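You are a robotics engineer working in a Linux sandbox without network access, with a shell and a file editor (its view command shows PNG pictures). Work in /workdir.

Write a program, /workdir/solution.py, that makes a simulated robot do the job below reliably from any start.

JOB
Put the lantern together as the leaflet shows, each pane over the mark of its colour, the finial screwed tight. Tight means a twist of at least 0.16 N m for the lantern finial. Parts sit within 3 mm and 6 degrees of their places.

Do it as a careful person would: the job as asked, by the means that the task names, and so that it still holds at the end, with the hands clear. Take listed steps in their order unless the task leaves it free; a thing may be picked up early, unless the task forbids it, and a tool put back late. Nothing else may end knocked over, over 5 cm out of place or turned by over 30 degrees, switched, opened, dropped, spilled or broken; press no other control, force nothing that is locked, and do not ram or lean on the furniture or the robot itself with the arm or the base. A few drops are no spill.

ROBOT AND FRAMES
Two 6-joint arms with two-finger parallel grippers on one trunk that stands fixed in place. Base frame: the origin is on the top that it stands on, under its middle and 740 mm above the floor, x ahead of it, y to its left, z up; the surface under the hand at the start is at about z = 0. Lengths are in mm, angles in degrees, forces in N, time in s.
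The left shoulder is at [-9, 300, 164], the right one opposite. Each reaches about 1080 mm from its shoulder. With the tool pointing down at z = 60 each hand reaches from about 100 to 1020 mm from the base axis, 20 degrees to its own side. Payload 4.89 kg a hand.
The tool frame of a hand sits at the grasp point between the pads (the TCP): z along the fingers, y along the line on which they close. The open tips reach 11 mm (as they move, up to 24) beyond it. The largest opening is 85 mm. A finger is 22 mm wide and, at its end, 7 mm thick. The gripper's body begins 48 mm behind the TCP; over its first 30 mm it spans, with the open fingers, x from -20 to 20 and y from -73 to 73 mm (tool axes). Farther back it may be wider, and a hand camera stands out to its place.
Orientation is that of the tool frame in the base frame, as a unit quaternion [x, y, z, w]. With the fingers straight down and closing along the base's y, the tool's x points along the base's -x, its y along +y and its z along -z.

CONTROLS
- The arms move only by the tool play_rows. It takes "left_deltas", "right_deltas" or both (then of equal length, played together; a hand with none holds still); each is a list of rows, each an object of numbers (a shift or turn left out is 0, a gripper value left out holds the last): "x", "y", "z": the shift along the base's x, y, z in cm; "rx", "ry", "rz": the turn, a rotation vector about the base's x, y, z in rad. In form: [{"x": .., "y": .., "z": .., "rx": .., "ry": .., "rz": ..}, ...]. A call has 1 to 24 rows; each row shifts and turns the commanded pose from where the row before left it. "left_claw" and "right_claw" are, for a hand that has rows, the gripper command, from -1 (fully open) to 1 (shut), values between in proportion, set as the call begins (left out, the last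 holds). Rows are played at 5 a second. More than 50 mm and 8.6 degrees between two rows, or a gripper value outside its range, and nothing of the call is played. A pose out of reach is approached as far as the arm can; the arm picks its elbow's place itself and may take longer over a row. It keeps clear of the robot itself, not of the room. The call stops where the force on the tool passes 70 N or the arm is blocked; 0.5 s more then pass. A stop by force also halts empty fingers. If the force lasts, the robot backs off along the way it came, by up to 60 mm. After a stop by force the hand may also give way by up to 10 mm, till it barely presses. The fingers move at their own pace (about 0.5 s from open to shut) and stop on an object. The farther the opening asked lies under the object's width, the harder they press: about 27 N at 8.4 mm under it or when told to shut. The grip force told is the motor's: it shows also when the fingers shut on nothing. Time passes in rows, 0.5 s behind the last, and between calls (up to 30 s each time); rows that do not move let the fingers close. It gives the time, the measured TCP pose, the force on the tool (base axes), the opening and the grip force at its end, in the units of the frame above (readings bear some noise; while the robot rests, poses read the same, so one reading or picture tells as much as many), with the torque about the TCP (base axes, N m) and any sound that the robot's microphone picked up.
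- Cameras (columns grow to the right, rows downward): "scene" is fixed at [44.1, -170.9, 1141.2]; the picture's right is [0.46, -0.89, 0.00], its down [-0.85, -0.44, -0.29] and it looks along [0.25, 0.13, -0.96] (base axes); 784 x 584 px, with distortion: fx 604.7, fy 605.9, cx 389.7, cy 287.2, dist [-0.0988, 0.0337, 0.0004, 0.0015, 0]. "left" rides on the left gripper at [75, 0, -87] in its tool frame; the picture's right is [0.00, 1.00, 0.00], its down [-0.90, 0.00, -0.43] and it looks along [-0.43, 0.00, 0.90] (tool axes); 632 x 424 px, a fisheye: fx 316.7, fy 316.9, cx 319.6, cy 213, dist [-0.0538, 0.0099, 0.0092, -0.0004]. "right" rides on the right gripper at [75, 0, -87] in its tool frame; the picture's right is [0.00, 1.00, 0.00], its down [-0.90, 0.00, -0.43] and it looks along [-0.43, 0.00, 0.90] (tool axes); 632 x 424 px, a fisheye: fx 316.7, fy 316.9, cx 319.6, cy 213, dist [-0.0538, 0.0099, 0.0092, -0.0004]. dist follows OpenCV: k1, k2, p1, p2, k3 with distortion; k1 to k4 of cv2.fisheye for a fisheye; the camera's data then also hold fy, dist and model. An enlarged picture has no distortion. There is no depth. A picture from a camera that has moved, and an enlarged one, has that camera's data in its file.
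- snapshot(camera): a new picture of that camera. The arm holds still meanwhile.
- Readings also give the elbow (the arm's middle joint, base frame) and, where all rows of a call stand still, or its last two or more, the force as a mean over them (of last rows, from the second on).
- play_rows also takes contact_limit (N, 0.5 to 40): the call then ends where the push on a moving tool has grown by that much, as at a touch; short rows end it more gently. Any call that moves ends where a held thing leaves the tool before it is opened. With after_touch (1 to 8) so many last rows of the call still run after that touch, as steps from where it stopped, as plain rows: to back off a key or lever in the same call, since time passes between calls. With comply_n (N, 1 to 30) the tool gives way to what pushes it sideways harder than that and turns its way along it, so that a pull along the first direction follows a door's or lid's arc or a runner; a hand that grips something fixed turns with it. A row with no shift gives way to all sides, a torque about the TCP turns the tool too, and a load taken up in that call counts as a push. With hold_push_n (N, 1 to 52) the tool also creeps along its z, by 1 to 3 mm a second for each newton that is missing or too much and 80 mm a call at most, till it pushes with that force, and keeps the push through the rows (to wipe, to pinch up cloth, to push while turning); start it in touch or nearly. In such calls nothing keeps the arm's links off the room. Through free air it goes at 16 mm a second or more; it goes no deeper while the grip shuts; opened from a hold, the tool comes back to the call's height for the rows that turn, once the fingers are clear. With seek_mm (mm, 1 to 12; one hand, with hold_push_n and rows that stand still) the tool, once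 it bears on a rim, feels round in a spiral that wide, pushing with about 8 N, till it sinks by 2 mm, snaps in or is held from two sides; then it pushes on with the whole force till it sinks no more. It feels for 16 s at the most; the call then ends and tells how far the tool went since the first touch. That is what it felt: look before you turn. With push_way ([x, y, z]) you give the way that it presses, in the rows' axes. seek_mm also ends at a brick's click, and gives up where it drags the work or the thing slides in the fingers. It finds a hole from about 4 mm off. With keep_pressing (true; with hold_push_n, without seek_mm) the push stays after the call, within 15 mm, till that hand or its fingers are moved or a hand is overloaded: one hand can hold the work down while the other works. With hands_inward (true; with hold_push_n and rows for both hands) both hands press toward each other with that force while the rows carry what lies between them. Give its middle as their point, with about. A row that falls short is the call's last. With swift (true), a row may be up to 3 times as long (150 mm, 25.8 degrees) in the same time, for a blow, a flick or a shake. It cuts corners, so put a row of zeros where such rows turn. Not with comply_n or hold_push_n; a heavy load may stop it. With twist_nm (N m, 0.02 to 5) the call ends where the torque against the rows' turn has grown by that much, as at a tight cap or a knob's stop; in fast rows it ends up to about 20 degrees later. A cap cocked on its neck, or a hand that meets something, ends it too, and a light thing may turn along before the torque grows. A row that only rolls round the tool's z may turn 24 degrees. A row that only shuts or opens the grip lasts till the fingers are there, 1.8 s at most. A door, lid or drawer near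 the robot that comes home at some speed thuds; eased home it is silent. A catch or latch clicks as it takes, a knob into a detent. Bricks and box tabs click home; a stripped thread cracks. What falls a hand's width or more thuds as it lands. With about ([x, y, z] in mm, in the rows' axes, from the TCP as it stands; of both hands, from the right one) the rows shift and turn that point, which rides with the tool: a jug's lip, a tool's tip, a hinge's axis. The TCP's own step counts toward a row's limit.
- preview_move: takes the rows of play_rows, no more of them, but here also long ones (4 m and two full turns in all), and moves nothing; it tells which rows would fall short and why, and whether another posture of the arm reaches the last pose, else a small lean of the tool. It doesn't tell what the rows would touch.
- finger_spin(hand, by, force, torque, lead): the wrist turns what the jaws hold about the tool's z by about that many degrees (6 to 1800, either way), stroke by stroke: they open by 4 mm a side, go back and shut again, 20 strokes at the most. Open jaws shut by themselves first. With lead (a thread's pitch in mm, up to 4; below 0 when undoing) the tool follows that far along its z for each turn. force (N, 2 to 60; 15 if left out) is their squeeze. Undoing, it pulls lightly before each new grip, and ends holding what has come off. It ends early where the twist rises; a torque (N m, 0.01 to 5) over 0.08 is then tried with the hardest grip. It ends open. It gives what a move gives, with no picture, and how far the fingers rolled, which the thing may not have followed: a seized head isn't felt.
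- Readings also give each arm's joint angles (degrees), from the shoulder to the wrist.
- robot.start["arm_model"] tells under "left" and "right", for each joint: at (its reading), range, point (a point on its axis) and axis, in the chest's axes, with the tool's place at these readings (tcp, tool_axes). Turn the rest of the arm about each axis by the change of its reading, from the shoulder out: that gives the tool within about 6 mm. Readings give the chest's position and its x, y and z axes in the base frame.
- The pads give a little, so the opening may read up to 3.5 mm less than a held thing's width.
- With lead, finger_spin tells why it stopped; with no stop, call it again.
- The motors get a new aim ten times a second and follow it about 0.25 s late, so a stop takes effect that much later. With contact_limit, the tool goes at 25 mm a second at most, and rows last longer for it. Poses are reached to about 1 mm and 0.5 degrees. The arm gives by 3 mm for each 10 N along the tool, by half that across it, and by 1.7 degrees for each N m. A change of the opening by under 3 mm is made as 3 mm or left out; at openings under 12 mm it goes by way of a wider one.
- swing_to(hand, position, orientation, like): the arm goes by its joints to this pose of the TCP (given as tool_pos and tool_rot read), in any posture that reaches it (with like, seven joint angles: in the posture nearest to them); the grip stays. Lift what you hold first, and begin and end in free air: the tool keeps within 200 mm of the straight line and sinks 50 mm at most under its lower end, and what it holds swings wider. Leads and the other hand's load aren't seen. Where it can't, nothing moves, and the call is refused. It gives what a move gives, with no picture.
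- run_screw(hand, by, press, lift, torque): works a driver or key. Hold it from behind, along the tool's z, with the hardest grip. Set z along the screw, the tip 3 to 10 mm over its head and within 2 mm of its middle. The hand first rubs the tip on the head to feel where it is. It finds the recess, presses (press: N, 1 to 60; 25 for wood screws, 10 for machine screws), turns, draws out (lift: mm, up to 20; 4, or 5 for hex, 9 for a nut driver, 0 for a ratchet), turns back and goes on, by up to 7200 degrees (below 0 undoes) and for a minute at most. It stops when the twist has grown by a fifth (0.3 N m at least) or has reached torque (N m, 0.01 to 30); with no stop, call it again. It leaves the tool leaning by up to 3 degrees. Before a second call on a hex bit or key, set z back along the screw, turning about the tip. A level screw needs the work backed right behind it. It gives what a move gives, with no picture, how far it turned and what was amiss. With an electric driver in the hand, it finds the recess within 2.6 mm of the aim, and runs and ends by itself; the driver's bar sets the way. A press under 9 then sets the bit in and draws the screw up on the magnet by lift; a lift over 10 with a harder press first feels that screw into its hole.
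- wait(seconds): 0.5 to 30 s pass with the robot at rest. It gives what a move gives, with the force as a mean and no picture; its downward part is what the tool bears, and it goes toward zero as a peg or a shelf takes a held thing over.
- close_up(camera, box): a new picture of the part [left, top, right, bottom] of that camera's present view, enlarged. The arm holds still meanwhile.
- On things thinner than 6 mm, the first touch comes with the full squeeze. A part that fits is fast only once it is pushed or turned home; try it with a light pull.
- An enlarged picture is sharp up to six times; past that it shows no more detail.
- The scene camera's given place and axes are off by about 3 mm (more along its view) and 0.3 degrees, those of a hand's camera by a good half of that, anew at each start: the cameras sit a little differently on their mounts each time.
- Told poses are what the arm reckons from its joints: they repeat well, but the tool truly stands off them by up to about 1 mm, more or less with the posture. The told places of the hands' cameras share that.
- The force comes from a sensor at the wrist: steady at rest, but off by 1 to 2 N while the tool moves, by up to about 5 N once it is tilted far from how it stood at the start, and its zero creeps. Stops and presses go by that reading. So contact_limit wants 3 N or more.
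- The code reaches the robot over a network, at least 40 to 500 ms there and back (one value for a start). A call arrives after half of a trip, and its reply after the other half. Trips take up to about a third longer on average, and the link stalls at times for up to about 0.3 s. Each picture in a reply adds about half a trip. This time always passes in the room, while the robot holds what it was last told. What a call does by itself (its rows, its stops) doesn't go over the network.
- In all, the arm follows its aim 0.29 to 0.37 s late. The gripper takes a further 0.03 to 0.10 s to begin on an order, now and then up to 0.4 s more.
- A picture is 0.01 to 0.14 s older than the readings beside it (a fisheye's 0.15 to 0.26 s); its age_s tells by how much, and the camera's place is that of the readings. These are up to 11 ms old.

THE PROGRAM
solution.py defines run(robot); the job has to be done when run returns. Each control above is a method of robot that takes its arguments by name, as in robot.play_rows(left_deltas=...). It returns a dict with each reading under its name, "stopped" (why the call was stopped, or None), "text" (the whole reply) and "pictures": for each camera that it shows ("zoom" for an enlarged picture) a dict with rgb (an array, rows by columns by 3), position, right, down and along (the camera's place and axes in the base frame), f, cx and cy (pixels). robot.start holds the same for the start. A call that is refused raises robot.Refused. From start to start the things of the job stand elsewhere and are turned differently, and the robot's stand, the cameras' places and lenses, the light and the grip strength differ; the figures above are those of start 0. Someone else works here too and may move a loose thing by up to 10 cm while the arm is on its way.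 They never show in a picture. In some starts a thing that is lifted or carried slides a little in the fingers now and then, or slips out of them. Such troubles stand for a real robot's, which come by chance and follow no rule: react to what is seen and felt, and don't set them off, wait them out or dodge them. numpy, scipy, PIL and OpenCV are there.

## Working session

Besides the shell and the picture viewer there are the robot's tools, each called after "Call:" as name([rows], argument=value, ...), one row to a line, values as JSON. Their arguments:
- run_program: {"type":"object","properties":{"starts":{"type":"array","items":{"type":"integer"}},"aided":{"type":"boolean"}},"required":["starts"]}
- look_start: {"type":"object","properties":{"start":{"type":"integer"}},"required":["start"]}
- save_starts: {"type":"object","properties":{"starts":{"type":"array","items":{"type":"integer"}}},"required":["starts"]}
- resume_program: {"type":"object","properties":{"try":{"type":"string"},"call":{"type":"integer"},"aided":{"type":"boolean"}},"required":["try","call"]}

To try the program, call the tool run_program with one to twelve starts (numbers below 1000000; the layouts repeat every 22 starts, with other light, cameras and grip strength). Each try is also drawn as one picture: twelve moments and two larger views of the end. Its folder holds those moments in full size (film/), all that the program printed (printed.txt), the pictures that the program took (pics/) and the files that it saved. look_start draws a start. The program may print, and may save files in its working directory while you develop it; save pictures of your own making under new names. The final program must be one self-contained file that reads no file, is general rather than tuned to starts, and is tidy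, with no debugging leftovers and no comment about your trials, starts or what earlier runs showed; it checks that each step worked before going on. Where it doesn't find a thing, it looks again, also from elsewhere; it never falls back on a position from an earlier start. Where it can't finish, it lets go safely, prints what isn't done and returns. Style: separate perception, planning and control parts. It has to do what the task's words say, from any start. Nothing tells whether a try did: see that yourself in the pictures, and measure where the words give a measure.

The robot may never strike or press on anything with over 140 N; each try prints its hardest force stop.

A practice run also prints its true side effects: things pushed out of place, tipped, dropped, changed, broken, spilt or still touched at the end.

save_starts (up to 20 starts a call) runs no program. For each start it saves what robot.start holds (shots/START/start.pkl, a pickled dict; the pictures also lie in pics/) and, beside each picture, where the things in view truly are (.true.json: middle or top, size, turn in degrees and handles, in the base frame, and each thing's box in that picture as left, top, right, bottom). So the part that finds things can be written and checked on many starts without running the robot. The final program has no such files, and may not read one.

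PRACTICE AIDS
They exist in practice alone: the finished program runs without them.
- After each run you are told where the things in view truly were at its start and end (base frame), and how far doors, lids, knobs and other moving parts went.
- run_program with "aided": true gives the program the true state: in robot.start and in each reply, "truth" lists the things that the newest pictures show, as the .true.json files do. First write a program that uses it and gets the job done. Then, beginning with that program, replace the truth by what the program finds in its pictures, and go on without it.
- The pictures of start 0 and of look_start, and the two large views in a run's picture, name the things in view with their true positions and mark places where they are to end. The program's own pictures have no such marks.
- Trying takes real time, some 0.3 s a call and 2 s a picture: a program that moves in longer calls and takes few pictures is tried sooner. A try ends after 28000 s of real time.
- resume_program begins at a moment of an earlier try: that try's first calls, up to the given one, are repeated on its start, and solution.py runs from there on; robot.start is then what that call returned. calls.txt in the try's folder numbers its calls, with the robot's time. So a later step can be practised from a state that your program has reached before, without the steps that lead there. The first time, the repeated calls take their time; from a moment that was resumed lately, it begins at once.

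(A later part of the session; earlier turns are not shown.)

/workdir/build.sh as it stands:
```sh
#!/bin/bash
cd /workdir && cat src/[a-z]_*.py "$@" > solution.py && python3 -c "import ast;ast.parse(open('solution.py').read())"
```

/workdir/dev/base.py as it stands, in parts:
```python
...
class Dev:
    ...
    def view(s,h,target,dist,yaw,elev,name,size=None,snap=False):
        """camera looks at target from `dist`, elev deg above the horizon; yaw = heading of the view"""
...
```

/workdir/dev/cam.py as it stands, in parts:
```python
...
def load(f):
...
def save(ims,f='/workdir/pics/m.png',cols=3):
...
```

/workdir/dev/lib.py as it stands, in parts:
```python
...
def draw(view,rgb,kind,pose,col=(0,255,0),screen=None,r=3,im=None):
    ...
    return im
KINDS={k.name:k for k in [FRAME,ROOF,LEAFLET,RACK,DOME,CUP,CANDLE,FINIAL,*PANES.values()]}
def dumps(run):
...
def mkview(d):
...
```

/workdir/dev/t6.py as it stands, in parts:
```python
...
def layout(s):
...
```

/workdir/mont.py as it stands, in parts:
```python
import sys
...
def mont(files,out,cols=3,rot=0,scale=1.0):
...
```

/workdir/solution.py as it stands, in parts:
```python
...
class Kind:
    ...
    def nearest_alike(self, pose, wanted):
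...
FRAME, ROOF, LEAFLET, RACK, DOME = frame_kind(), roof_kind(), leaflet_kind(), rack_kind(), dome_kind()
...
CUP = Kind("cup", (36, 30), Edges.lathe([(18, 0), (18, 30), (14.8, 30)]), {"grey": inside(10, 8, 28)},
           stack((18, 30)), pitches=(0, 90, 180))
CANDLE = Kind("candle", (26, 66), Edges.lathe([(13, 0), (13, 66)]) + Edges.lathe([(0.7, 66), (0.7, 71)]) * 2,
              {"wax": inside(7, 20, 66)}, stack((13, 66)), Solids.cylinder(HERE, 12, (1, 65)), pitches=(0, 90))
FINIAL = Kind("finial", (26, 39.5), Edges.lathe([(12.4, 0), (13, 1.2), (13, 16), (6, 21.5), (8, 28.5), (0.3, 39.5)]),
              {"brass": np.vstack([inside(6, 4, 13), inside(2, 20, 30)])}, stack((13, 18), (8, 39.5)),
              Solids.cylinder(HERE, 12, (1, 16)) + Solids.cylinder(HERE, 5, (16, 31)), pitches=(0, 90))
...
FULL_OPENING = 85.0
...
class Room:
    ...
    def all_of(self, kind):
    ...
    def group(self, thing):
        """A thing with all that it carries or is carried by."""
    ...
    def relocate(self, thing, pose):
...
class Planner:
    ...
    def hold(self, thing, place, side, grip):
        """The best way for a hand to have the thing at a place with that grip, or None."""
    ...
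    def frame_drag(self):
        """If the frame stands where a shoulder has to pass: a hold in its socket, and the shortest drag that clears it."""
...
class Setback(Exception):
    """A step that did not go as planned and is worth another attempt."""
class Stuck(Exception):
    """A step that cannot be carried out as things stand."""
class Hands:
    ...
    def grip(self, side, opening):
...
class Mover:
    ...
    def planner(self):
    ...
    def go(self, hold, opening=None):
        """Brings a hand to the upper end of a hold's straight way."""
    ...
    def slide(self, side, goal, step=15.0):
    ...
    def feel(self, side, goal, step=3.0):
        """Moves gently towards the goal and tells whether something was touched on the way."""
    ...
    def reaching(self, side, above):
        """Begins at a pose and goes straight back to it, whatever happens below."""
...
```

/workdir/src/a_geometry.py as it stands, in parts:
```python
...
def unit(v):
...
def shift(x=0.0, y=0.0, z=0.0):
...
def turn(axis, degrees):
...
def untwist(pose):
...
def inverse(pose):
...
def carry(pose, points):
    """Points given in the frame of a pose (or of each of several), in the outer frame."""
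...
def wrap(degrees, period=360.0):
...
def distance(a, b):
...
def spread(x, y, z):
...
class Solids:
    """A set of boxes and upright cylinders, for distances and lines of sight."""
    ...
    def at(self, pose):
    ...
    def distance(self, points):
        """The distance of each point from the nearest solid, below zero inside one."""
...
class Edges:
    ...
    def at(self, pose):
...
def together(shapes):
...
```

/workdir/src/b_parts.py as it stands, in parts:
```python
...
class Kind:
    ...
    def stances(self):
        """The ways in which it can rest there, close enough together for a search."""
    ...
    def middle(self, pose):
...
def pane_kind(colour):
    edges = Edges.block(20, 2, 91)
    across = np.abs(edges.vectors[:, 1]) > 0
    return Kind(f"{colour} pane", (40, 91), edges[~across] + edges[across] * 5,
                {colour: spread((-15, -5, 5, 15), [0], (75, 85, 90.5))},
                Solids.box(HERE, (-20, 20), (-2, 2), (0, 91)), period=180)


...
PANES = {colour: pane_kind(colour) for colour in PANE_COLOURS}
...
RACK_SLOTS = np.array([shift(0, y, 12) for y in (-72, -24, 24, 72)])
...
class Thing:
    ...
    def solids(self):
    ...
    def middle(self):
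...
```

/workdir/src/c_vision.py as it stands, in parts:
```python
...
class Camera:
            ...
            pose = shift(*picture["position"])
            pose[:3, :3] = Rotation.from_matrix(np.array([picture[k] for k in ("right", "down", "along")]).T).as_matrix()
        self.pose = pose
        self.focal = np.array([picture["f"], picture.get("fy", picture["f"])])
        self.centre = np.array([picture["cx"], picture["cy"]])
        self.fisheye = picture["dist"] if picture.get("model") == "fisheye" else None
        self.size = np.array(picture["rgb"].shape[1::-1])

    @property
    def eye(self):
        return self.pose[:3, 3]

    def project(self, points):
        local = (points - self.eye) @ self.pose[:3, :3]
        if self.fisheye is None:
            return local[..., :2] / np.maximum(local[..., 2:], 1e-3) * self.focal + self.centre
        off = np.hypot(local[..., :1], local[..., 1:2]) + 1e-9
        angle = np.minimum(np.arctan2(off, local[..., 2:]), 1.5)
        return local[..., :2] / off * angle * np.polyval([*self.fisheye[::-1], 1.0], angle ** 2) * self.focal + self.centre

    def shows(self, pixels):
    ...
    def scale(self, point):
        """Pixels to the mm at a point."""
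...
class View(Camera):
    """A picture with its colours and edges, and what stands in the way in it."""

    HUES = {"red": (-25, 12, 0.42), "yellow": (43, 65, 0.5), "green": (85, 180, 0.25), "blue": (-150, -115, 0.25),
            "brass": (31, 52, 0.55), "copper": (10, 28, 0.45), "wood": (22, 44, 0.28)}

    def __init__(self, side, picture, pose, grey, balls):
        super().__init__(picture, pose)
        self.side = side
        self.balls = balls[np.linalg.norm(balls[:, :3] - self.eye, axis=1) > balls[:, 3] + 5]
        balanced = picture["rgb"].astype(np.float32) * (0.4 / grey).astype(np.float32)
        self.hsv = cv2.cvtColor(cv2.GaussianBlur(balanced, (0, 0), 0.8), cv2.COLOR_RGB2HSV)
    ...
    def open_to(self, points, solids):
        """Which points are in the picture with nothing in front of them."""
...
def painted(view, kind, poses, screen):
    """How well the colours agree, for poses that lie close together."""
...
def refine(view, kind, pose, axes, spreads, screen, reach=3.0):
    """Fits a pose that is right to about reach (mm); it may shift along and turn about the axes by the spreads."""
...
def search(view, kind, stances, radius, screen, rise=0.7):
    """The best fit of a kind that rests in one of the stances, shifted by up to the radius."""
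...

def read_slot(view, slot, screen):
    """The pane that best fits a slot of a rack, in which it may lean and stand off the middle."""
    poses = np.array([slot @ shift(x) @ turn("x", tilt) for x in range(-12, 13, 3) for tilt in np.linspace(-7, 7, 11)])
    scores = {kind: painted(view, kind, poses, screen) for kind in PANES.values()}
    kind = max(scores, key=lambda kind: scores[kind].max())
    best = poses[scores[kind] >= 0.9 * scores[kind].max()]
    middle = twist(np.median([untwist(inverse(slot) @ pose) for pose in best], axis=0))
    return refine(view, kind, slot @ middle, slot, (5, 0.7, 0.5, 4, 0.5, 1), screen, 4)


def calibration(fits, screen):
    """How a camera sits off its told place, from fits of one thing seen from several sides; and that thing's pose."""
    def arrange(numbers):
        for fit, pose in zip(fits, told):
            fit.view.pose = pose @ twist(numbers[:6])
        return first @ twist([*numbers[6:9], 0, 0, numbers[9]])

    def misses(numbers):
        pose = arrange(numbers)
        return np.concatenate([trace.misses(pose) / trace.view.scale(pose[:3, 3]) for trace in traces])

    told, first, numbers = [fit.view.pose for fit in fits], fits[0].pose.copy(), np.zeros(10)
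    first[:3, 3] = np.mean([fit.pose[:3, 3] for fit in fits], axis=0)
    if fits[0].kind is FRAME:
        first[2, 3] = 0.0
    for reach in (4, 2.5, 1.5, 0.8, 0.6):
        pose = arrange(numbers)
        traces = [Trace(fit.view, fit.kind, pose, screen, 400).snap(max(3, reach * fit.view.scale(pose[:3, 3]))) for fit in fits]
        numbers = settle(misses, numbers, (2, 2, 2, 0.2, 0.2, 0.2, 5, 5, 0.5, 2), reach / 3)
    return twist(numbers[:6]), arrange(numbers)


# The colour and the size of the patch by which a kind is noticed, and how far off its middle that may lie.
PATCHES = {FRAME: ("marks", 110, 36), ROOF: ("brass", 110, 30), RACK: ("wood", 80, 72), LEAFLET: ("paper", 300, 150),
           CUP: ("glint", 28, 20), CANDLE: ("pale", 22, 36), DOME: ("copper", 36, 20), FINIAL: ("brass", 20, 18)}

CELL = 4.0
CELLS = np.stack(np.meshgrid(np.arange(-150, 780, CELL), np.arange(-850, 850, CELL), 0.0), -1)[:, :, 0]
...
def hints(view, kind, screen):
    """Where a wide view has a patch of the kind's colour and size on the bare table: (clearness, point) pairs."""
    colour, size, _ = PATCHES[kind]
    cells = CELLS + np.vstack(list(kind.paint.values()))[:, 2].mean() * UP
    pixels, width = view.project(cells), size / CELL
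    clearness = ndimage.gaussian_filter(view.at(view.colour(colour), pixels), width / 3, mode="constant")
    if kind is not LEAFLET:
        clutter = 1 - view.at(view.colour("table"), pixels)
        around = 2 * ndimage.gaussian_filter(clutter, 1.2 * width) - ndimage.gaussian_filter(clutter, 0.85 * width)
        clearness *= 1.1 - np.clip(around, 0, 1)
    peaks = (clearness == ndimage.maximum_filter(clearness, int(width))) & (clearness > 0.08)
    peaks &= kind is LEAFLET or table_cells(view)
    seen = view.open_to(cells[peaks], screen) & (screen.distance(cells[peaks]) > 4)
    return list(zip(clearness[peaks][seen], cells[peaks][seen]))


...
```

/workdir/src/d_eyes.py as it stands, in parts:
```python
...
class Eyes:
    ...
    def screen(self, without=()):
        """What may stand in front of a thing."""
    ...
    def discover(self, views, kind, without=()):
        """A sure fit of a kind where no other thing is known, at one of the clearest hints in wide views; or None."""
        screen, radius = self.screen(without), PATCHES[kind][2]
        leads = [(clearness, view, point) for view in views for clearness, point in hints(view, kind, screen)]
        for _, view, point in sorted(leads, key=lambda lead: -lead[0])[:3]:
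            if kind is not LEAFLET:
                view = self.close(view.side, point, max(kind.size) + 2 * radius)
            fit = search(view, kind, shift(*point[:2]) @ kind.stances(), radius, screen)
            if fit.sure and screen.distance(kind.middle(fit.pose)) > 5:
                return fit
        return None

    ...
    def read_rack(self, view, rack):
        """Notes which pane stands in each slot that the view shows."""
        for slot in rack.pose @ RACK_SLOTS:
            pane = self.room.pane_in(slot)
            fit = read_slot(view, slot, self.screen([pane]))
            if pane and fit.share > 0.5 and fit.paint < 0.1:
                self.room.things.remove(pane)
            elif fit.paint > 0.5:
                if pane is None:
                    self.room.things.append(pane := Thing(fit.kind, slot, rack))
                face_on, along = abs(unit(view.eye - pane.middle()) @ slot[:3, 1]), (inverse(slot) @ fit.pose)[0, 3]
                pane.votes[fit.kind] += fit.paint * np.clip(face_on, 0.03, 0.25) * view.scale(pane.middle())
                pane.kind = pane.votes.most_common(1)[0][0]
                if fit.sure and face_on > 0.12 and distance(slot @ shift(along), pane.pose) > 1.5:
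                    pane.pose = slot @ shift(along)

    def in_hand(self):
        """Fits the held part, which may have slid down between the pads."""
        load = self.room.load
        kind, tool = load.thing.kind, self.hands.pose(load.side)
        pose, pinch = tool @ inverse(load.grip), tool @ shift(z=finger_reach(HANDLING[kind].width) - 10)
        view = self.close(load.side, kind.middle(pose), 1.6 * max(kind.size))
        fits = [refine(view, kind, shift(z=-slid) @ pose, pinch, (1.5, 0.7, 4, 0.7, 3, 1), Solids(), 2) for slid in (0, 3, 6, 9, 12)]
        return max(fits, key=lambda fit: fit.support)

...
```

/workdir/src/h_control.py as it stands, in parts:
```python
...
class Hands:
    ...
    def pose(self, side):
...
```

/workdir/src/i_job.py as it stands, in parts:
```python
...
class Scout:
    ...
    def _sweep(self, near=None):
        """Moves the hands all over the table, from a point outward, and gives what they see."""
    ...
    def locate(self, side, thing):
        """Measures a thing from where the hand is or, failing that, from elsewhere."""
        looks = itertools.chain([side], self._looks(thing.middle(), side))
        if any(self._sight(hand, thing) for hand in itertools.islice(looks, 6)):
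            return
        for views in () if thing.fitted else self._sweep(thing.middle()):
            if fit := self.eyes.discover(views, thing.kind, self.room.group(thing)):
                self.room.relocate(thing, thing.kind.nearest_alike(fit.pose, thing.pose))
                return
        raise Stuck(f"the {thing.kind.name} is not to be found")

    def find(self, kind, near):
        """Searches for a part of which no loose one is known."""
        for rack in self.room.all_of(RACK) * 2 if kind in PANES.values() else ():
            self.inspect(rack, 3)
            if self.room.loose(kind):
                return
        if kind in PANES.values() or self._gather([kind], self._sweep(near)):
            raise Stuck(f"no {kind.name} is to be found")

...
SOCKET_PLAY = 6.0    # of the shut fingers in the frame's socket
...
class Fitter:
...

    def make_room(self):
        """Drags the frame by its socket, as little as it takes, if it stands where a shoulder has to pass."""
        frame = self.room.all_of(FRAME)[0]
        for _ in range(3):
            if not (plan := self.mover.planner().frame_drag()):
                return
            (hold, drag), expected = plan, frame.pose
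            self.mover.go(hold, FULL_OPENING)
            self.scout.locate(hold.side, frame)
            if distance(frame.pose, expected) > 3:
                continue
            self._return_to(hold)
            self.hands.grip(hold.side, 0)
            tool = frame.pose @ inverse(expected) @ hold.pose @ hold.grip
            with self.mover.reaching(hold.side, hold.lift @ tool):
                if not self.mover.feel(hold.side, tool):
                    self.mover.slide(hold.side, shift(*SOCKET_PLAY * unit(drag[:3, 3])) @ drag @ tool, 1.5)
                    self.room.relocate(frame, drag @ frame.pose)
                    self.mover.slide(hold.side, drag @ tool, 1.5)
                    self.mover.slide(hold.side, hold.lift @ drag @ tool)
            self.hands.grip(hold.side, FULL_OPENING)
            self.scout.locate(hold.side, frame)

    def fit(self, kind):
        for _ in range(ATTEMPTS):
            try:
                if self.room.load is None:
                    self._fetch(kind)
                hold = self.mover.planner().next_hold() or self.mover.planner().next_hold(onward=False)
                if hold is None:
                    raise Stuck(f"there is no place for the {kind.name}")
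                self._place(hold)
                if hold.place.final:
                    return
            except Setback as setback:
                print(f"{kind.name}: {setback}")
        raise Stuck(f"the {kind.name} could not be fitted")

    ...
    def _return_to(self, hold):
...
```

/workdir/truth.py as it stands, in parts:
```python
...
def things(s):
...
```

```bash
cd /workdir && cat > dev/t13.py <<'EOF'
exec(open('/workdir/dev/t6.py').read().split("if __name__")[0])
R=pickle.load(open('/workdir/dev/racks.pkl','rb'))
import collections
st=collections.defaultdict(list); cache={}
for run,n,P,cols in R:
    if run not in cache: cache={run:dumps(run)}
    v=mkview(cache[run][n])
    for slot,c in zip(P@RACK_SLOTS,cols):
        pts_top=carry(slot,spread(np.linspace(-14,14,8),[0],[91])); pts_face=carry(slot,spread(np.linspace(-14,14,8),[0],[75,85]))
        for nm,pts in (('top',pts_top),('face',pts_face)):
            ok=v.open_to(pts,Solids())
            if ok.sum()<4: continue
            h=v.at(v.hsv,v.project(pts[ok])); h[:,0]=wrap(h[:,0]-120)+120
            st[(str(c),nm,run[-11:])].append(np.median(h,0))
for k in sorted(st):
    a=np.array(st[k]); print(k,len(a),'hue',np.round(np.percentile(a[:,0],[0,50,100])),'sat',np.round(np.percentile(a[:,1],[0,50,100]),2),'val',np.round(np.percentile(a[:,2],[0,50,100]),2))
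EOF
python3 dev/t13.py
```

```text
('None', 'face', '/026_start4') 42 hue [ 23.  34. 241.] sat [0.01 0.21 0.68] val [0.13 0.43 0.64]
('None', 'face', '/026_start9') 12 hue [-12.  35. 123.] sat [0.01 0.41 0.43] val [0.3  0.55 0.64]
('None', 'face', '026_start13') 12 hue [ 33.  35. 176.] sat [0.01 0.4  0.44] val [0.25 0.48 0.72]
('None', 'top', '/026_start4') 42 hue [ 14.  35. 236.] sat [0.01 0.37 0.71] val [0.12 0.42 0.62]
('None', 'top', '/026_start9') 12 hue [  4.  35. 243.] sat [0.01 0.41 0.68] val [0.32 0.53 0.63]
('None', 'top', '026_start13') 12 hue [ 33.  35. 227.] sat [0.01 0.4  0.44] val [0.25 0.47 0.7 ]
('blue', 'face', '/026_start4') 24 hue [125. 224. 257.] sat [0.24 0.4  0.85] val [0.25 0.31 0.42]
('blue', 'face', '/026_start9') 9 hue [220. 223. 270.] sat [0.21 0.4  0.82] val [0.27 0.34 0.36]
('blue', 'face', '026_start13') 10 hue [221. 224. 261.] sat [0.23 0.38 0.82] val [0.29 0.33 0.4 ]
('blue', 'face', '031_start26') 4 hue [124. 224. 251.] sat [0.27 0.4  0.65] val [0.23 0.35 0.39]
('blue', 'face', '031_start29') 4 hue [124. 225. 266.] sat [0.21 0.45 0.68] val [0.23 0.3  0.4 ]
('blue', 'face', '031_start32') 4 hue [125. 176. 267.] sat [0.19 0.4  0.58] val [0.2  0.24 0.33]
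('blue', 'face', '031_start54') 4 hue [224. 226. 228.] sat [0.24 0.43 0.65] val [0.27 0.33 0.34]
('blue', 'top', '/026_start4') 24 hue [220. 222. 225.] sat [0.67 0.79 0.85] val [0.29 0.34 0.39]
('blue', 'top', '/026_start9') 9 hue [220. 221. 226.] sat [0.62 0.8  0.83] val [0.33 0.36 0.39]
('blue', 'top', '026_start13') 10 hue [221. 222. 226.] sat [0.6  0.77 0.82] val [0.31 0.4  0.43]
('blue', 'top', '031_start26') 4 hue [220. 220. 224.] sat [0.69 0.84 0.84] val [0.3  0.36 0.4 ]
('blue', 'top', '031_start29') 4 hue [221. 224. 225.] sat [0.68 0.71 0.81] val [0.31 0.34 0.4 ]
('blue', 'top', '031_start32') 4 hue [222. 224. 226.] sat [0.58 0.68 0.76] val [0.27 0.29 0.32]
('blue', 'top', '031_start54') 4 hue [223. 224. 227.] sat [0.53 0.69 0.69] val [0.32 0.35 0.36]
('green', 'face', '/026_start4') 19 hue [ 64. 102. 139.] sat [0.39 0.47 0.68] val [0.21 0.24 0.33]
('green', 'face', '/026_start9') 7 hue [ 67.  96. 140.] sat [0.4  0.47 0.71] val [0.2  0.26 0.28]
('green', 'face', '026_start13') 8 hue [ 72. 102. 139.] sat [0.39 0.44 0.69] val [0.23 0.28 0.31]
('green', 'face', '031_start26') 4 hue [ 77.  86. 129.] sat [0.43 0.45 0.46] val [0.2  0.28 0.37]
('green', 'face', '031_start29') 4 hue [ 88. 125. 131.] sat [0.39 0.52 0.56] val [0.19 0.21 0.37]
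('green', 'face', '031_start32') 4 hue [ 69. 109. 131.] sat [0.42 0.48 0.55] val [0.17 0.19 0.21]
('green', 'face', '031_start54') 4 hue [ 67. 106. 129.] sat [0.31 0.38 0.45] val [0.2  0.26 0.3 ]
('green', 'top', '/026_start4') 19 hue [124. 135. 140.] sat [0.41 0.66 0.71] val [0.21 0.25 0.28]
('green', 'top', '/026_start9') 7 hue [126. 130. 141.] sat [0.47 0.5  0.72] val [0.25 0.27 0.29]
('green', 'top', '026_start13') 8 hue [125. 133. 140.] sat [0.43 0.6  0.69] val [0.23 0.3  0.33]
('green', 'top', '031_start26') 4 hue [129. 133. 139.] sat [0.56 0.62 0.69] val [0.22 0.27 0.31]
('green', 'top', '031_start29') 4 hue [130. 130. 133.] sat [0.52 0.56 0.57] val [0.22 0.25 0.31]
('green', 'top', '031_start32') 4 hue [131. 132. 207.] sat [0.09 0.55 0.55] val [0.2  0.22 0.84]
('green', 'top', '031_start54') 4 hue [120. 132. 137.] sat [0.34 0.54 0.6 ] val [0.26 0.27 0.27]
('red', 'face', '/026_start4') 2 hue [3. 3. 3.] sat [0.88 0.89 0.89] val [0.35 0.37 0.4 ]
('red', 'face', '/026_start9') 3 hue [2. 3. 7.] sat [0.63 0.86 0.86] val [0.4  0.42 0.45]
('red', 'face', '026_start13') 4 hue [ 2.  6. 11.] sat [0.61 0.82 0.87] val [0.35 0.45 0.47]
('red', 'face', '031_start26') 4 hue [ 3.  7. 14.] sat [0.58 0.81 0.87] val [0.3  0.39 0.46]
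('red', 'face', '031_start29') 4 hue [ 3.  9. 17.] sat [0.56 0.65 0.68] val [0.32 0.39 0.5 ]
('red', 'face', '031_start32') 4 hue [ 3.  9. 16.] sat [0.62 0.73 0.8 ] val [0.26 0.31 0.37]
('red', 'face', '031_start54') 4 hue [ 3.  4. 14.] sat [0.46 0.61 0.71] val [0.35 0.4  0.43]
('red', 'top', '/026_start4') 2 hue [2. 3. 3.] sat [0.87 0.88 0.88] val [0.35 0.37 0.4 ]
('red', 'top', '/026_start9') 3 hue [2. 3. 4.] sat [0.85 0.86 0.87] val [0.4  0.42 0.45]
('red', 'top', '026_start13') 4 hue [3. 3. 4.] sat [0.83 0.87 0.89] val [0.44 0.46 0.48]
('red', 'top', '031_start26') 4 hue [3. 3. 4.] sat [0.8  0.84 0.89] val [0.33 0.41 0.48]
('red', 'top', '031_start29') 4 hue [3. 3. 4.] sat [0.79 0.84 0.92] val [0.36 0.4  0.46]
('red', 'top', '031_start32') 4 hue [3. 4. 4.] sat [0.64 0.8  0.9 ] val [0.32 0.35 0.39]
('red', 'top', '031_start54') 4 hue [3. 4. 4.] sat [0.79 0.82 0.87] val [0.34 0.4  0.42]
('yellow', 'face', '/026_start4') 9 hue [39. 41. 47.] sat [0.66 0.84 0.95] val [0.34 0.41 0.52]
('yellow', 'face', '/026_start9') 5 hue [41. 46. 46.] sat [0.7  0.91 0.94] val [0.42 0.52 0.58]
('yellow', 'face', '026_start13') 6 hue [41. 46. 47.] sat [0.69 0.91 0.93] val [0.48 0.6  0.62]
('yellow', 'face', '031_start26') 4 hue [40. 41. 47.] sat [0.69 0.81 0.88] val [0.37 0.44 0.61]
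('yellow', 'face', '031_start29') 4 hue [40. 42. 46.] sat [0.73 0.86 0.96] val [0.36 0.46 0.51]
('yellow', 'face', '031_start32') 4 hue [40. 42. 46.] sat [0.79 0.85 0.87] val [0.31 0.38 0.4 ]
('yellow', 'face', '031_start54') 4 hue [39. 41. 41.] sat [0.68 0.77 0.79] val [0.39 0.4  0.56]
('yellow', 'top', '/026_start4') 9 hue [45. 45. 47.] sat [0.84 0.86 0.95] val [0.43 0.48 0.53]
('yellow', 'top', '/026_start9') 5 hue [45. 45. 46.] sat [0.84 0.91 0.93] val [0.5  0.54 0.58]
('yellow', 'top', '026_start13') 6 hue [44. 46. 46.] sat [0.74 0.91 0.92] val [0.6  0.61 0.62]
('yellow', 'top', '031_start26') 4 hue [45. 46. 48.] sat [0.81 0.9  0.93] val [0.45 0.53 0.62]
('yellow', 'top', '031_start29') 4 hue [43. 46. 46.] sat [0.66 0.89 0.95] val [0.45 0.53 0.6 ]
('yellow', 'top', '031_start32') 4 hue [ 45.  45. 227.] sat [0.06 0.83 0.87] val [0.4  0.44 0.9 ]
('yellow', 'top', '031_start54') 4 hue [41. 45. 46.] sat [0.58 0.85 0.94] val [0.51 0.52 0.56]
```

```bash
cd /workdir && python3 - <<'EOF'
import re
p='src/c_vision.py'; s=open(p).read()
s=s.replace('''    HUES = {"red": (-25, 12, 0.42), "yellow": (43, 65, 0.5), "green": (85, 180, 0.25), "blue": (-150, -115, 0.25),''',
'''    HUES = {"red": (-25, 19, 0.45), "yellow": (38, 60, 0.56), "green": (65, 180, 0.25), "blue": (-155, -90, 0.2),''')
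a=s.index('def read_slot'); b=s.index('def calibration')
s=s[:a]+'''def read_slot(view, slot, screen):
    """The pane that best fits a slot of a rack, in which it may lean and stand off the middle."""
    any_pane, spreads = PANES["red"], (5, 0.7, 0.5, 4, 0.5, 1)
    fits = [refine(view, any_pane, slot @ shift(along) @ turn("x", tilt), slot, spreads, screen)
            for along in (0, -8, 8) for tilt in (0, -4, 4)]
    fit = max(fits, key=lambda fit: fit.support)
    paints = {kind: painted(view, kind, fit.pose[None], screen)[0] for kind in PANES.values()}
    kind = max(paints, key=paints.get)
    return replace(fit, kind=kind, paint=paints[kind])


'''+s[b:]
open(p,'w').write(s)
p='src/b_parts.py'; s=open(p).read()
s=s.replace("spread((-15, -5, 5, 15), [0], (75, 85, 90.5))","spread((-15, -5, 5, 15), [0], (80, 90.5, 91))")
open(p,'w').write(s)
EOF
cat > dev/t14.py <<'EOF'
exec(open('/workdir/dev/t6.py').read().split("if __name__")[0])
R=pickle.load(open('/workdir/dev/racks.pkl','rb'))
cache={}; res=[]; t0=time.time()
for run,n,P,cols in R:
    if run not in cache: cache={run:dumps(run)}
    d=cache[run][n]; v=mkview(d)
    for k,(slot,c) in enumerate(zip(P@RACK_SLOTS,cols)):
        scr=together([Solids()]+[KINDS[nm].solids.at(p) for nm,p,_ in d['things'] if not('pane' in nm and distance(p,slot)<22)])
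        f=read_slot(v,slot,scr); u=untwist(inverse(slot)@f.pose); fo=abs(unit(v.eye-PANES['red'].middle(slot))@slot[:3,1])
        res.append((c,f.kind.name.split()[0],f.support,f.paint,f.share,u[0],u[3],fo,run[-11:],n,k))
print(time.time()-t0)
fmt=lambda r:f"{r[0]} as {r[1]} s{r[2]:.2f} p{r[3]:.2f} v{r[4]:.2f} x{r[5]:.1f} t{r[6]:.1f} fo{r[7]:.2f} {r[8]}:{r[9]}/{r[10]}"
P=[r for r in res if r[0]]; A=[r for r in res if not r[0]]
print('present support',np.round(np.percentile([r[2] for r in P],[0,5,25,50]),2),'paint',np.round(np.percentile([r[3] for r in P],[0,5,25,50]),2))
for r in P:
    if r[0]!=r[1] or r[2]<.62 or r[3]<.5 or abs(r[5])>2 or abs(r[6])>1.5: print(fmt(r))
print('absent support',np.round(np.percentile([r[2] for r in A],[50,75,95,100]),2))
for r in A:
    if r[2]>.45 or r[3]>.15: print(fmt(r))
EOF
python3 dev/t14.py
```

```text
35.3097984790802
present support [0.66 0.71 0.78 0.84] paint [0.3  0.67 0.75 0.97]
blue as blue s0.73 p0.87 v0.88 x7.6 t0.4 fo0.00 026_start13:228/2
red as red s0.69 p0.75 v0.88 x7.4 t-0.4 fo0.00 /026_start9:146/1
blue as blue s0.72 p0.96 v0.88 x-8.1 t0.3 fo0.00 /026_start9:261/1
green as green s0.70 p0.33 v0.70 x0.4 t-0.3 fo0.72 031_start32:76/2
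yellow as yellow s0.75 p0.30 v0.68 x0.9 t0.2 fo0.79 031_start32:76/3
absent support [0.22 0.29 0.69 0.82]
None as green s0.23 p0.50 v0.81 x-0.2 t4.1 fo0.48 026_start13:186/0
None as blue s0.16 p0.33 v0.80 x6.6 t-4.3 fo0.49 /026_start4:190/3
None as red s0.73 p0.00 v1.00 x-0.2 t0.5 fo0.01 /026_start4:211/0
None as red s0.82 p0.00 v1.00 x-0.2 t-0.5 fo0.01 /026_start4:214/3
None as red s0.57 p0.00 v0.77 x9.9 t4.2 fo0.09 /026_start4:220/2
None as red s0.58 p0.00 v0.77 x-5.7 t4.7 fo0.10 /026_start4:223/2
None as yellow s0.40 p0.26 v0.82 x0.1 t-3.9 fo0.39 /026_start4:225/2
None as red s0.73 p0.00 v1.00 x0.1 t0.7 fo0.02 /026_start4:233/0
None as yellow s0.42 p0.25 v0.82 x0.2 t-3.7 fo0.39 /026_start4:235/2
None as yellow s0.73 p0.00 v1.00 x-0.2 t0.7 fo0.02 /026_start4:298/0
None as blue s0.27 p0.29 v0.26 x-2.2 t-4.5 fo0.53 /026_start4:298/3
None as red s0.58 p0.00 v0.77 x-10.3 t4.9 fo0.11 /026_start4:300/2
None as red s0.21 p0.75 v0.80 x-7.7 t4.1 fo0.48 /026_start9:237/0
```

```bash
cd /workdir && python3 - <<'EOF'
p='src/d_eyes.py'; s=open(p).read()
a=s.index('            if pane and fit.share > 0.5'); b=s.index('    def in_hand')
s=s[:a]+'''            if fit.support > 0.55 and fit.paint > 0.2:
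                if pane is None:
                    self.room.things.append(pane := Thing(fit.kind, slot, rack))
                pane.votes[fit.kind] += fit.paint * fit.share
                pane.kind = pane.votes.most_common(1)[0][0]
                face_on, along = abs(unit(view.eye - pane.middle()) @ slot[:3, 1]), (inverse(slot) @ fit.pose)[0, 3]
                if fit.share > 0.5 and face_on > 0.12 and distance(slot @ shift(along), pane.pose) > 1.5:
                    pane.pose = slot @ shift(along)
            elif pane and fit.share > 0.5:
                self.room.things.remove(pane)

'''+s[b:]
open(p,'w').write(s)
EOF
cat > dev/slist.py <<'EOF'
exec(open('/workdir/dev/t6.py').read().split("if __name__")[0])
import re,collections
T_=collections.defaultdict(list);F_=collections.defaultdict(list)
for r in sys.argv[1:]:
    s=int(r.split('start')[1]); T=layout(s)
    for l in open(r+'/log.txt'):
        if 'SURVEY' in l: break
        m=re.match(r'\[(\d+)\]   search (\w+) \[(.*?)\] .* s([\d.]+) p([\d.]+) v([\d.]+)',l)
        if not m: continue
        c=np.array([float(x) for x in m[3].split(',')]); e=min(np.hypot(*(t.middle()-c)[:2]) for t in T if t.kind.name==m[2])
        (T_ if e<(20 if m[2]=='leaflet' else 8) else F_)[m[2]].append((float(m[4]),float(m[5]),float(m[6]),f'{s}:{m[1]}',round(e)))
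for k in sorted(set(T_)|set(F_)):
    print(k,'TRUE',len(T_[k]),sorted(T_[k])[:7]); print('     FALSE',len(F_[k]),sorted([f for f in F_[k] if f[1]>.3 and f[2]>.25],reverse=True)[:6])
EOF
python3 dev/slist.py runs/031_* runs/026_*
```

```text
candle TRUE 8 [(0.81, 1.0, 1.0, '29:59', 1), (0.82, 1.0, 1.0, '32:83', 1), (0.82, 1.0, 1.0, '54:66', 2), (0.86, 1.0, 1.0, '4:87', 1), (0.88, 1.0, 1.0, '26:45', 1), (0.88, 1.0, 1.0, '8:28', 2), (0.91, 1.0, 1.0, '9:29', 2)]
     FALSE 24 [(0.89, 0.94, 1.0, '7:22', 11), (0.55, 0.92, 0.7, '4:75', 528), (0.36, 1.0, 0.89, '4:74', 776), (0.19, 0.99, 0.74, '4:46', 231), (0.17, 1.0, 0.88, '4:38', 456), (0.07, 1.0, 0.89, '4:39', 441)]
cup TRUE 7 [(0.66, 1.0, 1.0, '29:68', 3), (0.67, 1.0, 1.0, '32:95', 1), (0.72, 0.96, 1.0, '26:47', 2), (0.72, 1.0, 1.0, '54:76', 2), (0.75, 0.99, 0.56, '9:80', 2), (0.76, 0.99, 1.0, '4:30', 4), (0.82, 1.0, 1.0, '13:28', 2)]
     FALSE 25 [(0.7, 0.88, 1.0, '7:26', 524), (0.66, 1.0, 0.91, '7:25', 287), (0.56, 0.33, 0.33, '32:86', 412), (0.54, 1.0, 0.47, '29:61', 343), (0.47, 1.0, 0.64, '54:70', 462), (0.46, 1.0, 0.88, '9:36', 478)]
dome TRUE 12 [(0.61, 0.99, 1.0, '32:82', 1), (0.62, 0.99, 1.0, '54:65', 1), (0.62, 1.0, 1.0, '29:58', 1), (0.71, 1.0, 1.0, '32:92', 1), (0.72, 1.0, 0.97, '26:44', 1), (0.73, 0.95, 1.0, '4:24', 2), (0.73, 1.0, 1.0, '29:67', 2)]
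     FALSE 0 []
finial TRUE 17 [(0.49, 0.8, 1.0, '26:61', 2), (0.5, 0.91, 0.96, '26:72', 3), (0.51, 0.91, 1.0, '9:30', 1), (0.53, 0.88, 1.0, '26:57', 2), (0.54, 0.96, 1.0, '8:29', 2), (0.57, 1.0, 1.0, '13:26', 1), (0.58, 0.89, 1.0, '26:46', 2)]
     FALSE 8 [(0.43, 0.59, 0.55, '8:30', 887), (0.37, 1.0, 0.68, '26:51', 912), (0.28, 0.98, 0.87, '26:62', 893), (0.28, 0.56, 0.99, '9:32', 1083), (0.25, 0.68, 0.91, '9:33', 1122), (0.24, 0.33, 0.29, '26:73', 438)]
frame TRUE 23 [(0.94, 0.95, 0.7, '9:8', 3), (0.94, 0.96, 0.74, '11:12', 1), (0.95, 0.76, 0.99, '26:16', 3), (0.95, 0.8, 0.98, '9:76', 3), (0.95, 0.96, 0.74, '32:10', 3), (0.95, 0.99, 0.74, '26:7', 4), (0.95, 1.0, 0.81, '12:8', 6)]
     FALSE 7 []
leaflet TRUE 12 [(0.44, 0.74, 1.0, '7:6', 10), (0.51, 0.69, 0.71, '4:21', 6), (0.58, 0.75, 0.95, '9:6', 4), (0.61, 0.76, 1.0, '1:6', 16), (0.69, 0.86, 0.93, '9:6', 1), (0.73, 0.8, 0.91, '7:6', 7), (0.91, 0.67, 0.37, '5:20', 1)]
     FALSE 46 [(0.64, 0.77, 0.83, '8:6', 80), (0.51, 0.84, 0.61, '13:6', 401), (0.51, 0.61, 0.63, '4:21', 518), (0.49, 0.46, 0.65, '5:20', 544), (0.46, 0.89, 0.84, '12:6', 342), (0.4, 0.81, 0.9, '11:6', 120)]
rack TRUE 35 [(0.28, 0.61, 0.99, '4:16', 8), (0.58, 0.6, 1.0, '54:29', 7), (0.63, 0.92, 1.0, '9:24', 2), (0.68, 0.61, 1.0, '29:16', 3), (0.68, 0.75, 1.0, '1:27', 3), (0.69, 0.67, 1.0, '26:8', 4), (0.69, 0.81, 1.0, '54:13', 1)]
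     FALSE 74 [(0.5, 0.81, 0.9, '9:25', 16), (0.47, 0.56, 1.0, '29:15', 46), (0.45, 0.99, 1.0, '5:13', 585), (0.45, 0.98, 1.0, '5:9', 585), (0.45, 0.97, 1.0, '5:14', 667), (0.44, 0.39, 0.9, '54:22', 49)]
roof TRUE 20 [(0.48, 0.96, 0.95, '32:20', 3), (0.49, 1.0, 0.95, '32:41', 2), (0.57, 0.86, 0.87, '32:28', 3), (0.59, 0.7, 0.71, '54:62', 1), (0.62, 0.79, 0.94, '32:79', 1), (0.7, 0.7, 0.81, '32:46', 7), (0.73, 0.79, 0.81, '13:7', 4)]
     FALSE 12 [(0.4, 0.89, 0.92, '54:11', 13), (0.38, 0.98, 0.88, '29:11', 14), (0.3, 0.66, 0.94, '29:10', 493), (0.26, 0.88, 0.92, '32:7', 23), (0.26, 0.66, 0.95, '11:9', 395), (0.26, 0.59, 0.95, '54:10', 450)]
```

```bash
cd /workdir && cat > dev/refit.py <<'EOF'
"""python3 dev/refit.py cols scale kind@run:n ...  re-run the search of a logged picture and draw it"""
exec(open('/workdir/dev/t6.py').read().split("if __name__")[0])
import re
from mont import mont
fs=[]
for a in sys.argv[3:]:
    k,rest=a.split('@'); r,ns=rest.split(':'); run=glob.glob(f'/workdir/runs/{r}')[0]; D=dumps(run); kind=KINDS[k]
    for n in map(int,ns.split(',')):
        d=D[n]; v=mkview(d)
        l=[l for l in open(run+'/log.txt') if l.startswith(f'[{n}]') and re.search(f'(search|measure) {k}',l)][0]
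        c=np.array([float(x) for x in re.search(k+r' \[(.*?)\]',l)[1].split(',')])
        scr=together([Solids()]+[KINDS[nm].solids.at(p) for nm,p,_ in d['things'] if np.hypot(*(KINDS[nm].middle(p)-c)[:2])>15])
        f=search(v,kind,shift(*c[:2])@kind.stances(),PATCHES[kind][2],scr)
        print(a,n,np.round(kind.middle(f.pose),1),f's{f.support:.2f} p{f.paint:.2f} v{f.share:.2f} scale{v.scale(c):.1f} dist{np.linalg.norm(v.eye-c):.0f} noise{v.noise:.2f}')
        fn=f'/workdir/pics/r{len(fs)}.png'; Image.fromarray(draw(v,v.rgb,kind,f.pose,screen=scr,r=5)).save(fn); fs.append(fn)
mont(fs,'/workdir/pics/m.png',int(sys.argv[1]),0,float(sys.argv[2]))
EOF
python3 dev/refit.py 3 0.7 finial@031_start26:46,61 roof@031_start32:20,41 dome@031_start32:82 cup@031_start29:68
```

```text
finial@031_start26:46,61 46 [ 259.5 -634.7   12.9] s0.59 p0.89 v1.00 scale1.7 dist555 noise0.87
finial@031_start26:46,61 61 [ 258.1 -635.6   12.8] s0.49 p0.80 v1.00 scale3.3 dist407 noise0.86
roof@031_start32:20,41 20 [199.3 652.1  60.9] s0.53 p0.96 v0.95 scale1.7 dist586 noise0.97
roof@031_start32:20,41 41 [199.1 650.8  60.8] s0.50 p1.00 v0.95 scale2.5 dist657 noise0.98
dome@031_start32:82 82 [ 416.3 -226.    17. ] s0.61 p0.99 v1.00 scale3.5 dist500 noise0.76
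cup@031_start29:68 68 [487.9 -11.4  15. ] s0.65 p1.00 v1.00 scale0.6 dist551 noise0.38
```

View /workdir/pics/m.png

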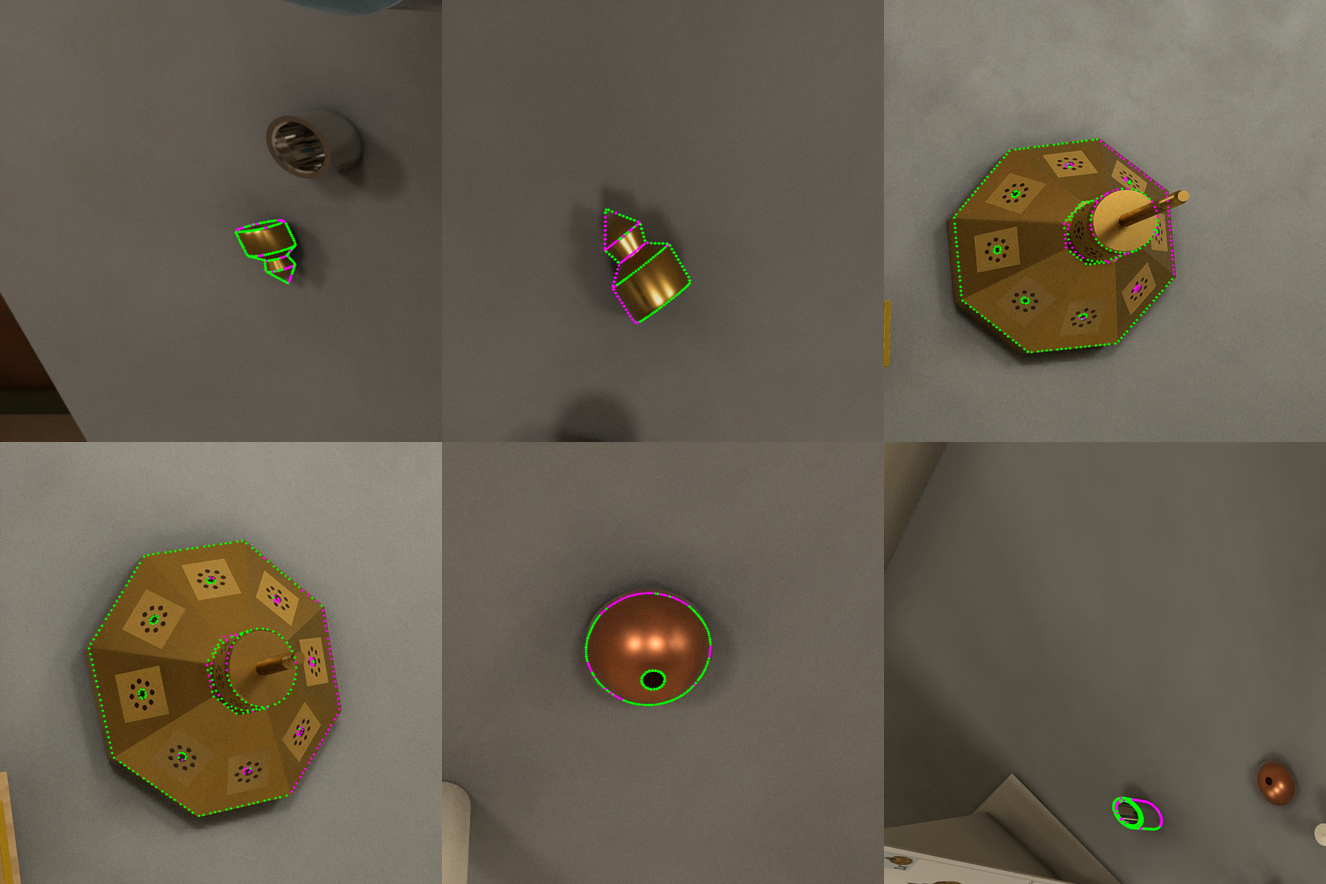

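```bash
cd /workdir && python3 - <<'EOF'
p='src/c_vision.py'; s=open(p).read()
s=s.replace('''
    @property
    def sure(self):
        return self.support > 0.65 and self.paint > 0.5 and self.share > 0.5
''','')
a=s.index('# The colour and the size of the patch'); b=s.index('CELL = 4.0')
s=s[:a]+'''# The colour and the size of the patch by which a kind is noticed, how far off its middle that may lie,
# and the support that tells it from anything else.
Patch = collections.namedtuple("Patch", "colour size radius support")
PATCHES = {FRAME: Patch("marks", 110, 36, 0.65), ROOF: Patch("brass", 110, 30, 0.5), RACK: Patch("wood", 80, 72, 0.6),
           LEAFLET: Patch("paper", 300, 150, 0.65), CUP: Patch("glint", 28, 20, 0.62), CANDLE: Patch("pale", 22, 36, 0.65),
           DOME: Patch("copper", 36, 20, 0.55), FINIAL: Patch("brass", 20, 18, 0.5)}
'''+s[b:]
s=s.replace("    colour, size, _ = PATCHES[kind]\n","    colour, size, *_ = PATCHES[kind]\n")
open(p,'w').write(s)
p='src/d_eyes.py'; s=open(p).read()
s=s.replace("screen, radius = self.screen(without), PATCHES[kind][2]","screen, patch = self.screen(without), PATCHES[kind]")
s=s.replace("max(kind.size) + 2 * radius)\n            fit = search(view, kind, shift(*point[:2]) @ kind.stances(), radius, screen)\n            if fit.sure and screen",
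"max(kind.size) + 2 * patch.radius)\n            fit = search(view, kind, shift(*point[:2]) @ kind.stances(), patch.radius, screen)\n            if fit.support > patch.support and min(fit.paint, fit.share) > 0.5 and screen")
open(p,'w').write(s)
p='src/i_job.py'; s=open(p).read()
a=s.index('        for views in () if thing.fitted else self._sweep'); b=s.index('    def find(')
s=s[:a]+'''        for without in () if thing.fitted else ([], self.room.group(thing)):
            for views in self._sweep(thing.middle()):
                if fit := self.eyes.discover(views, thing.kind, without):
                    self.room.relocate(thing, thing.kind.nearest_alike(fit.pose, thing.pose))
                    raise Setback(f"the {thing.kind.name} is not where it was")
        raise Stuck(f"the {thing.kind.name} is not to be found")

'''+s[b:]
a=s.index('    def make_room'); b=s.index('    def fit(self')
s=s[:a]+'''    def make_room(self):
        """Drags the frame by its socket, as little as it takes, if it stands where a shoulder has to pass."""
        for _ in range(4):
            if not (plan := self.mover.planner().frame_drag()):
                return
            with contextlib.suppress(Setback):
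                self._drag(self.room.all_of(FRAME)[0], *plan)

    def _drag(self, frame, hold, drag):
        side, expected = hold.side, frame.pose
        self.mover.go(hold, FULL_OPENING)
        self.scout.locate(side, frame)
        if distance(frame.pose, expected) > 3:
            raise Setback("the frame is not where it was")
        self._return_to(hold)
        self.hands.grip(side, 0)
        tool = frame.pose @ inverse(expected) @ hold.pose @ hold.grip
        with self.mover.reaching(side, hold.lift @ tool):
            if not self.mover.feel(side, tool):
                self.mover.slide(side, shift(*SOCKET_PLAY * unit(drag[:3, 3])) @ drag @ tool, 1.5)
                self.room.relocate(frame, drag @ frame.pose)
                self.mover.slide(side, drag @ tool, 1.5)
                self.mover.slide(side, hold.lift @ drag @ tool)
        self.hands.grip(side, FULL_OPENING)
        self.scout.locate(side, frame)

'''+s[b:]
open(p,'w').write(s)
EOF
grep -n "sure" src/*.py dev/log.py | grep -v measure; ./build.sh dev/log.py; python3 -c "import ast;ast.parse(open('solution.py').read())"
```

```text
src/d_eyes.py:39:        """A sure fit of a kind where no other thing is known, at one of the clearest hints in wide views; or None."""
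src/i_job.py:96:        """Measures a thing from close above, from that many sides."""
src/i_job.py:101:        """Measures a thing from where the hand is or, failing that, from elsewhere."""
```

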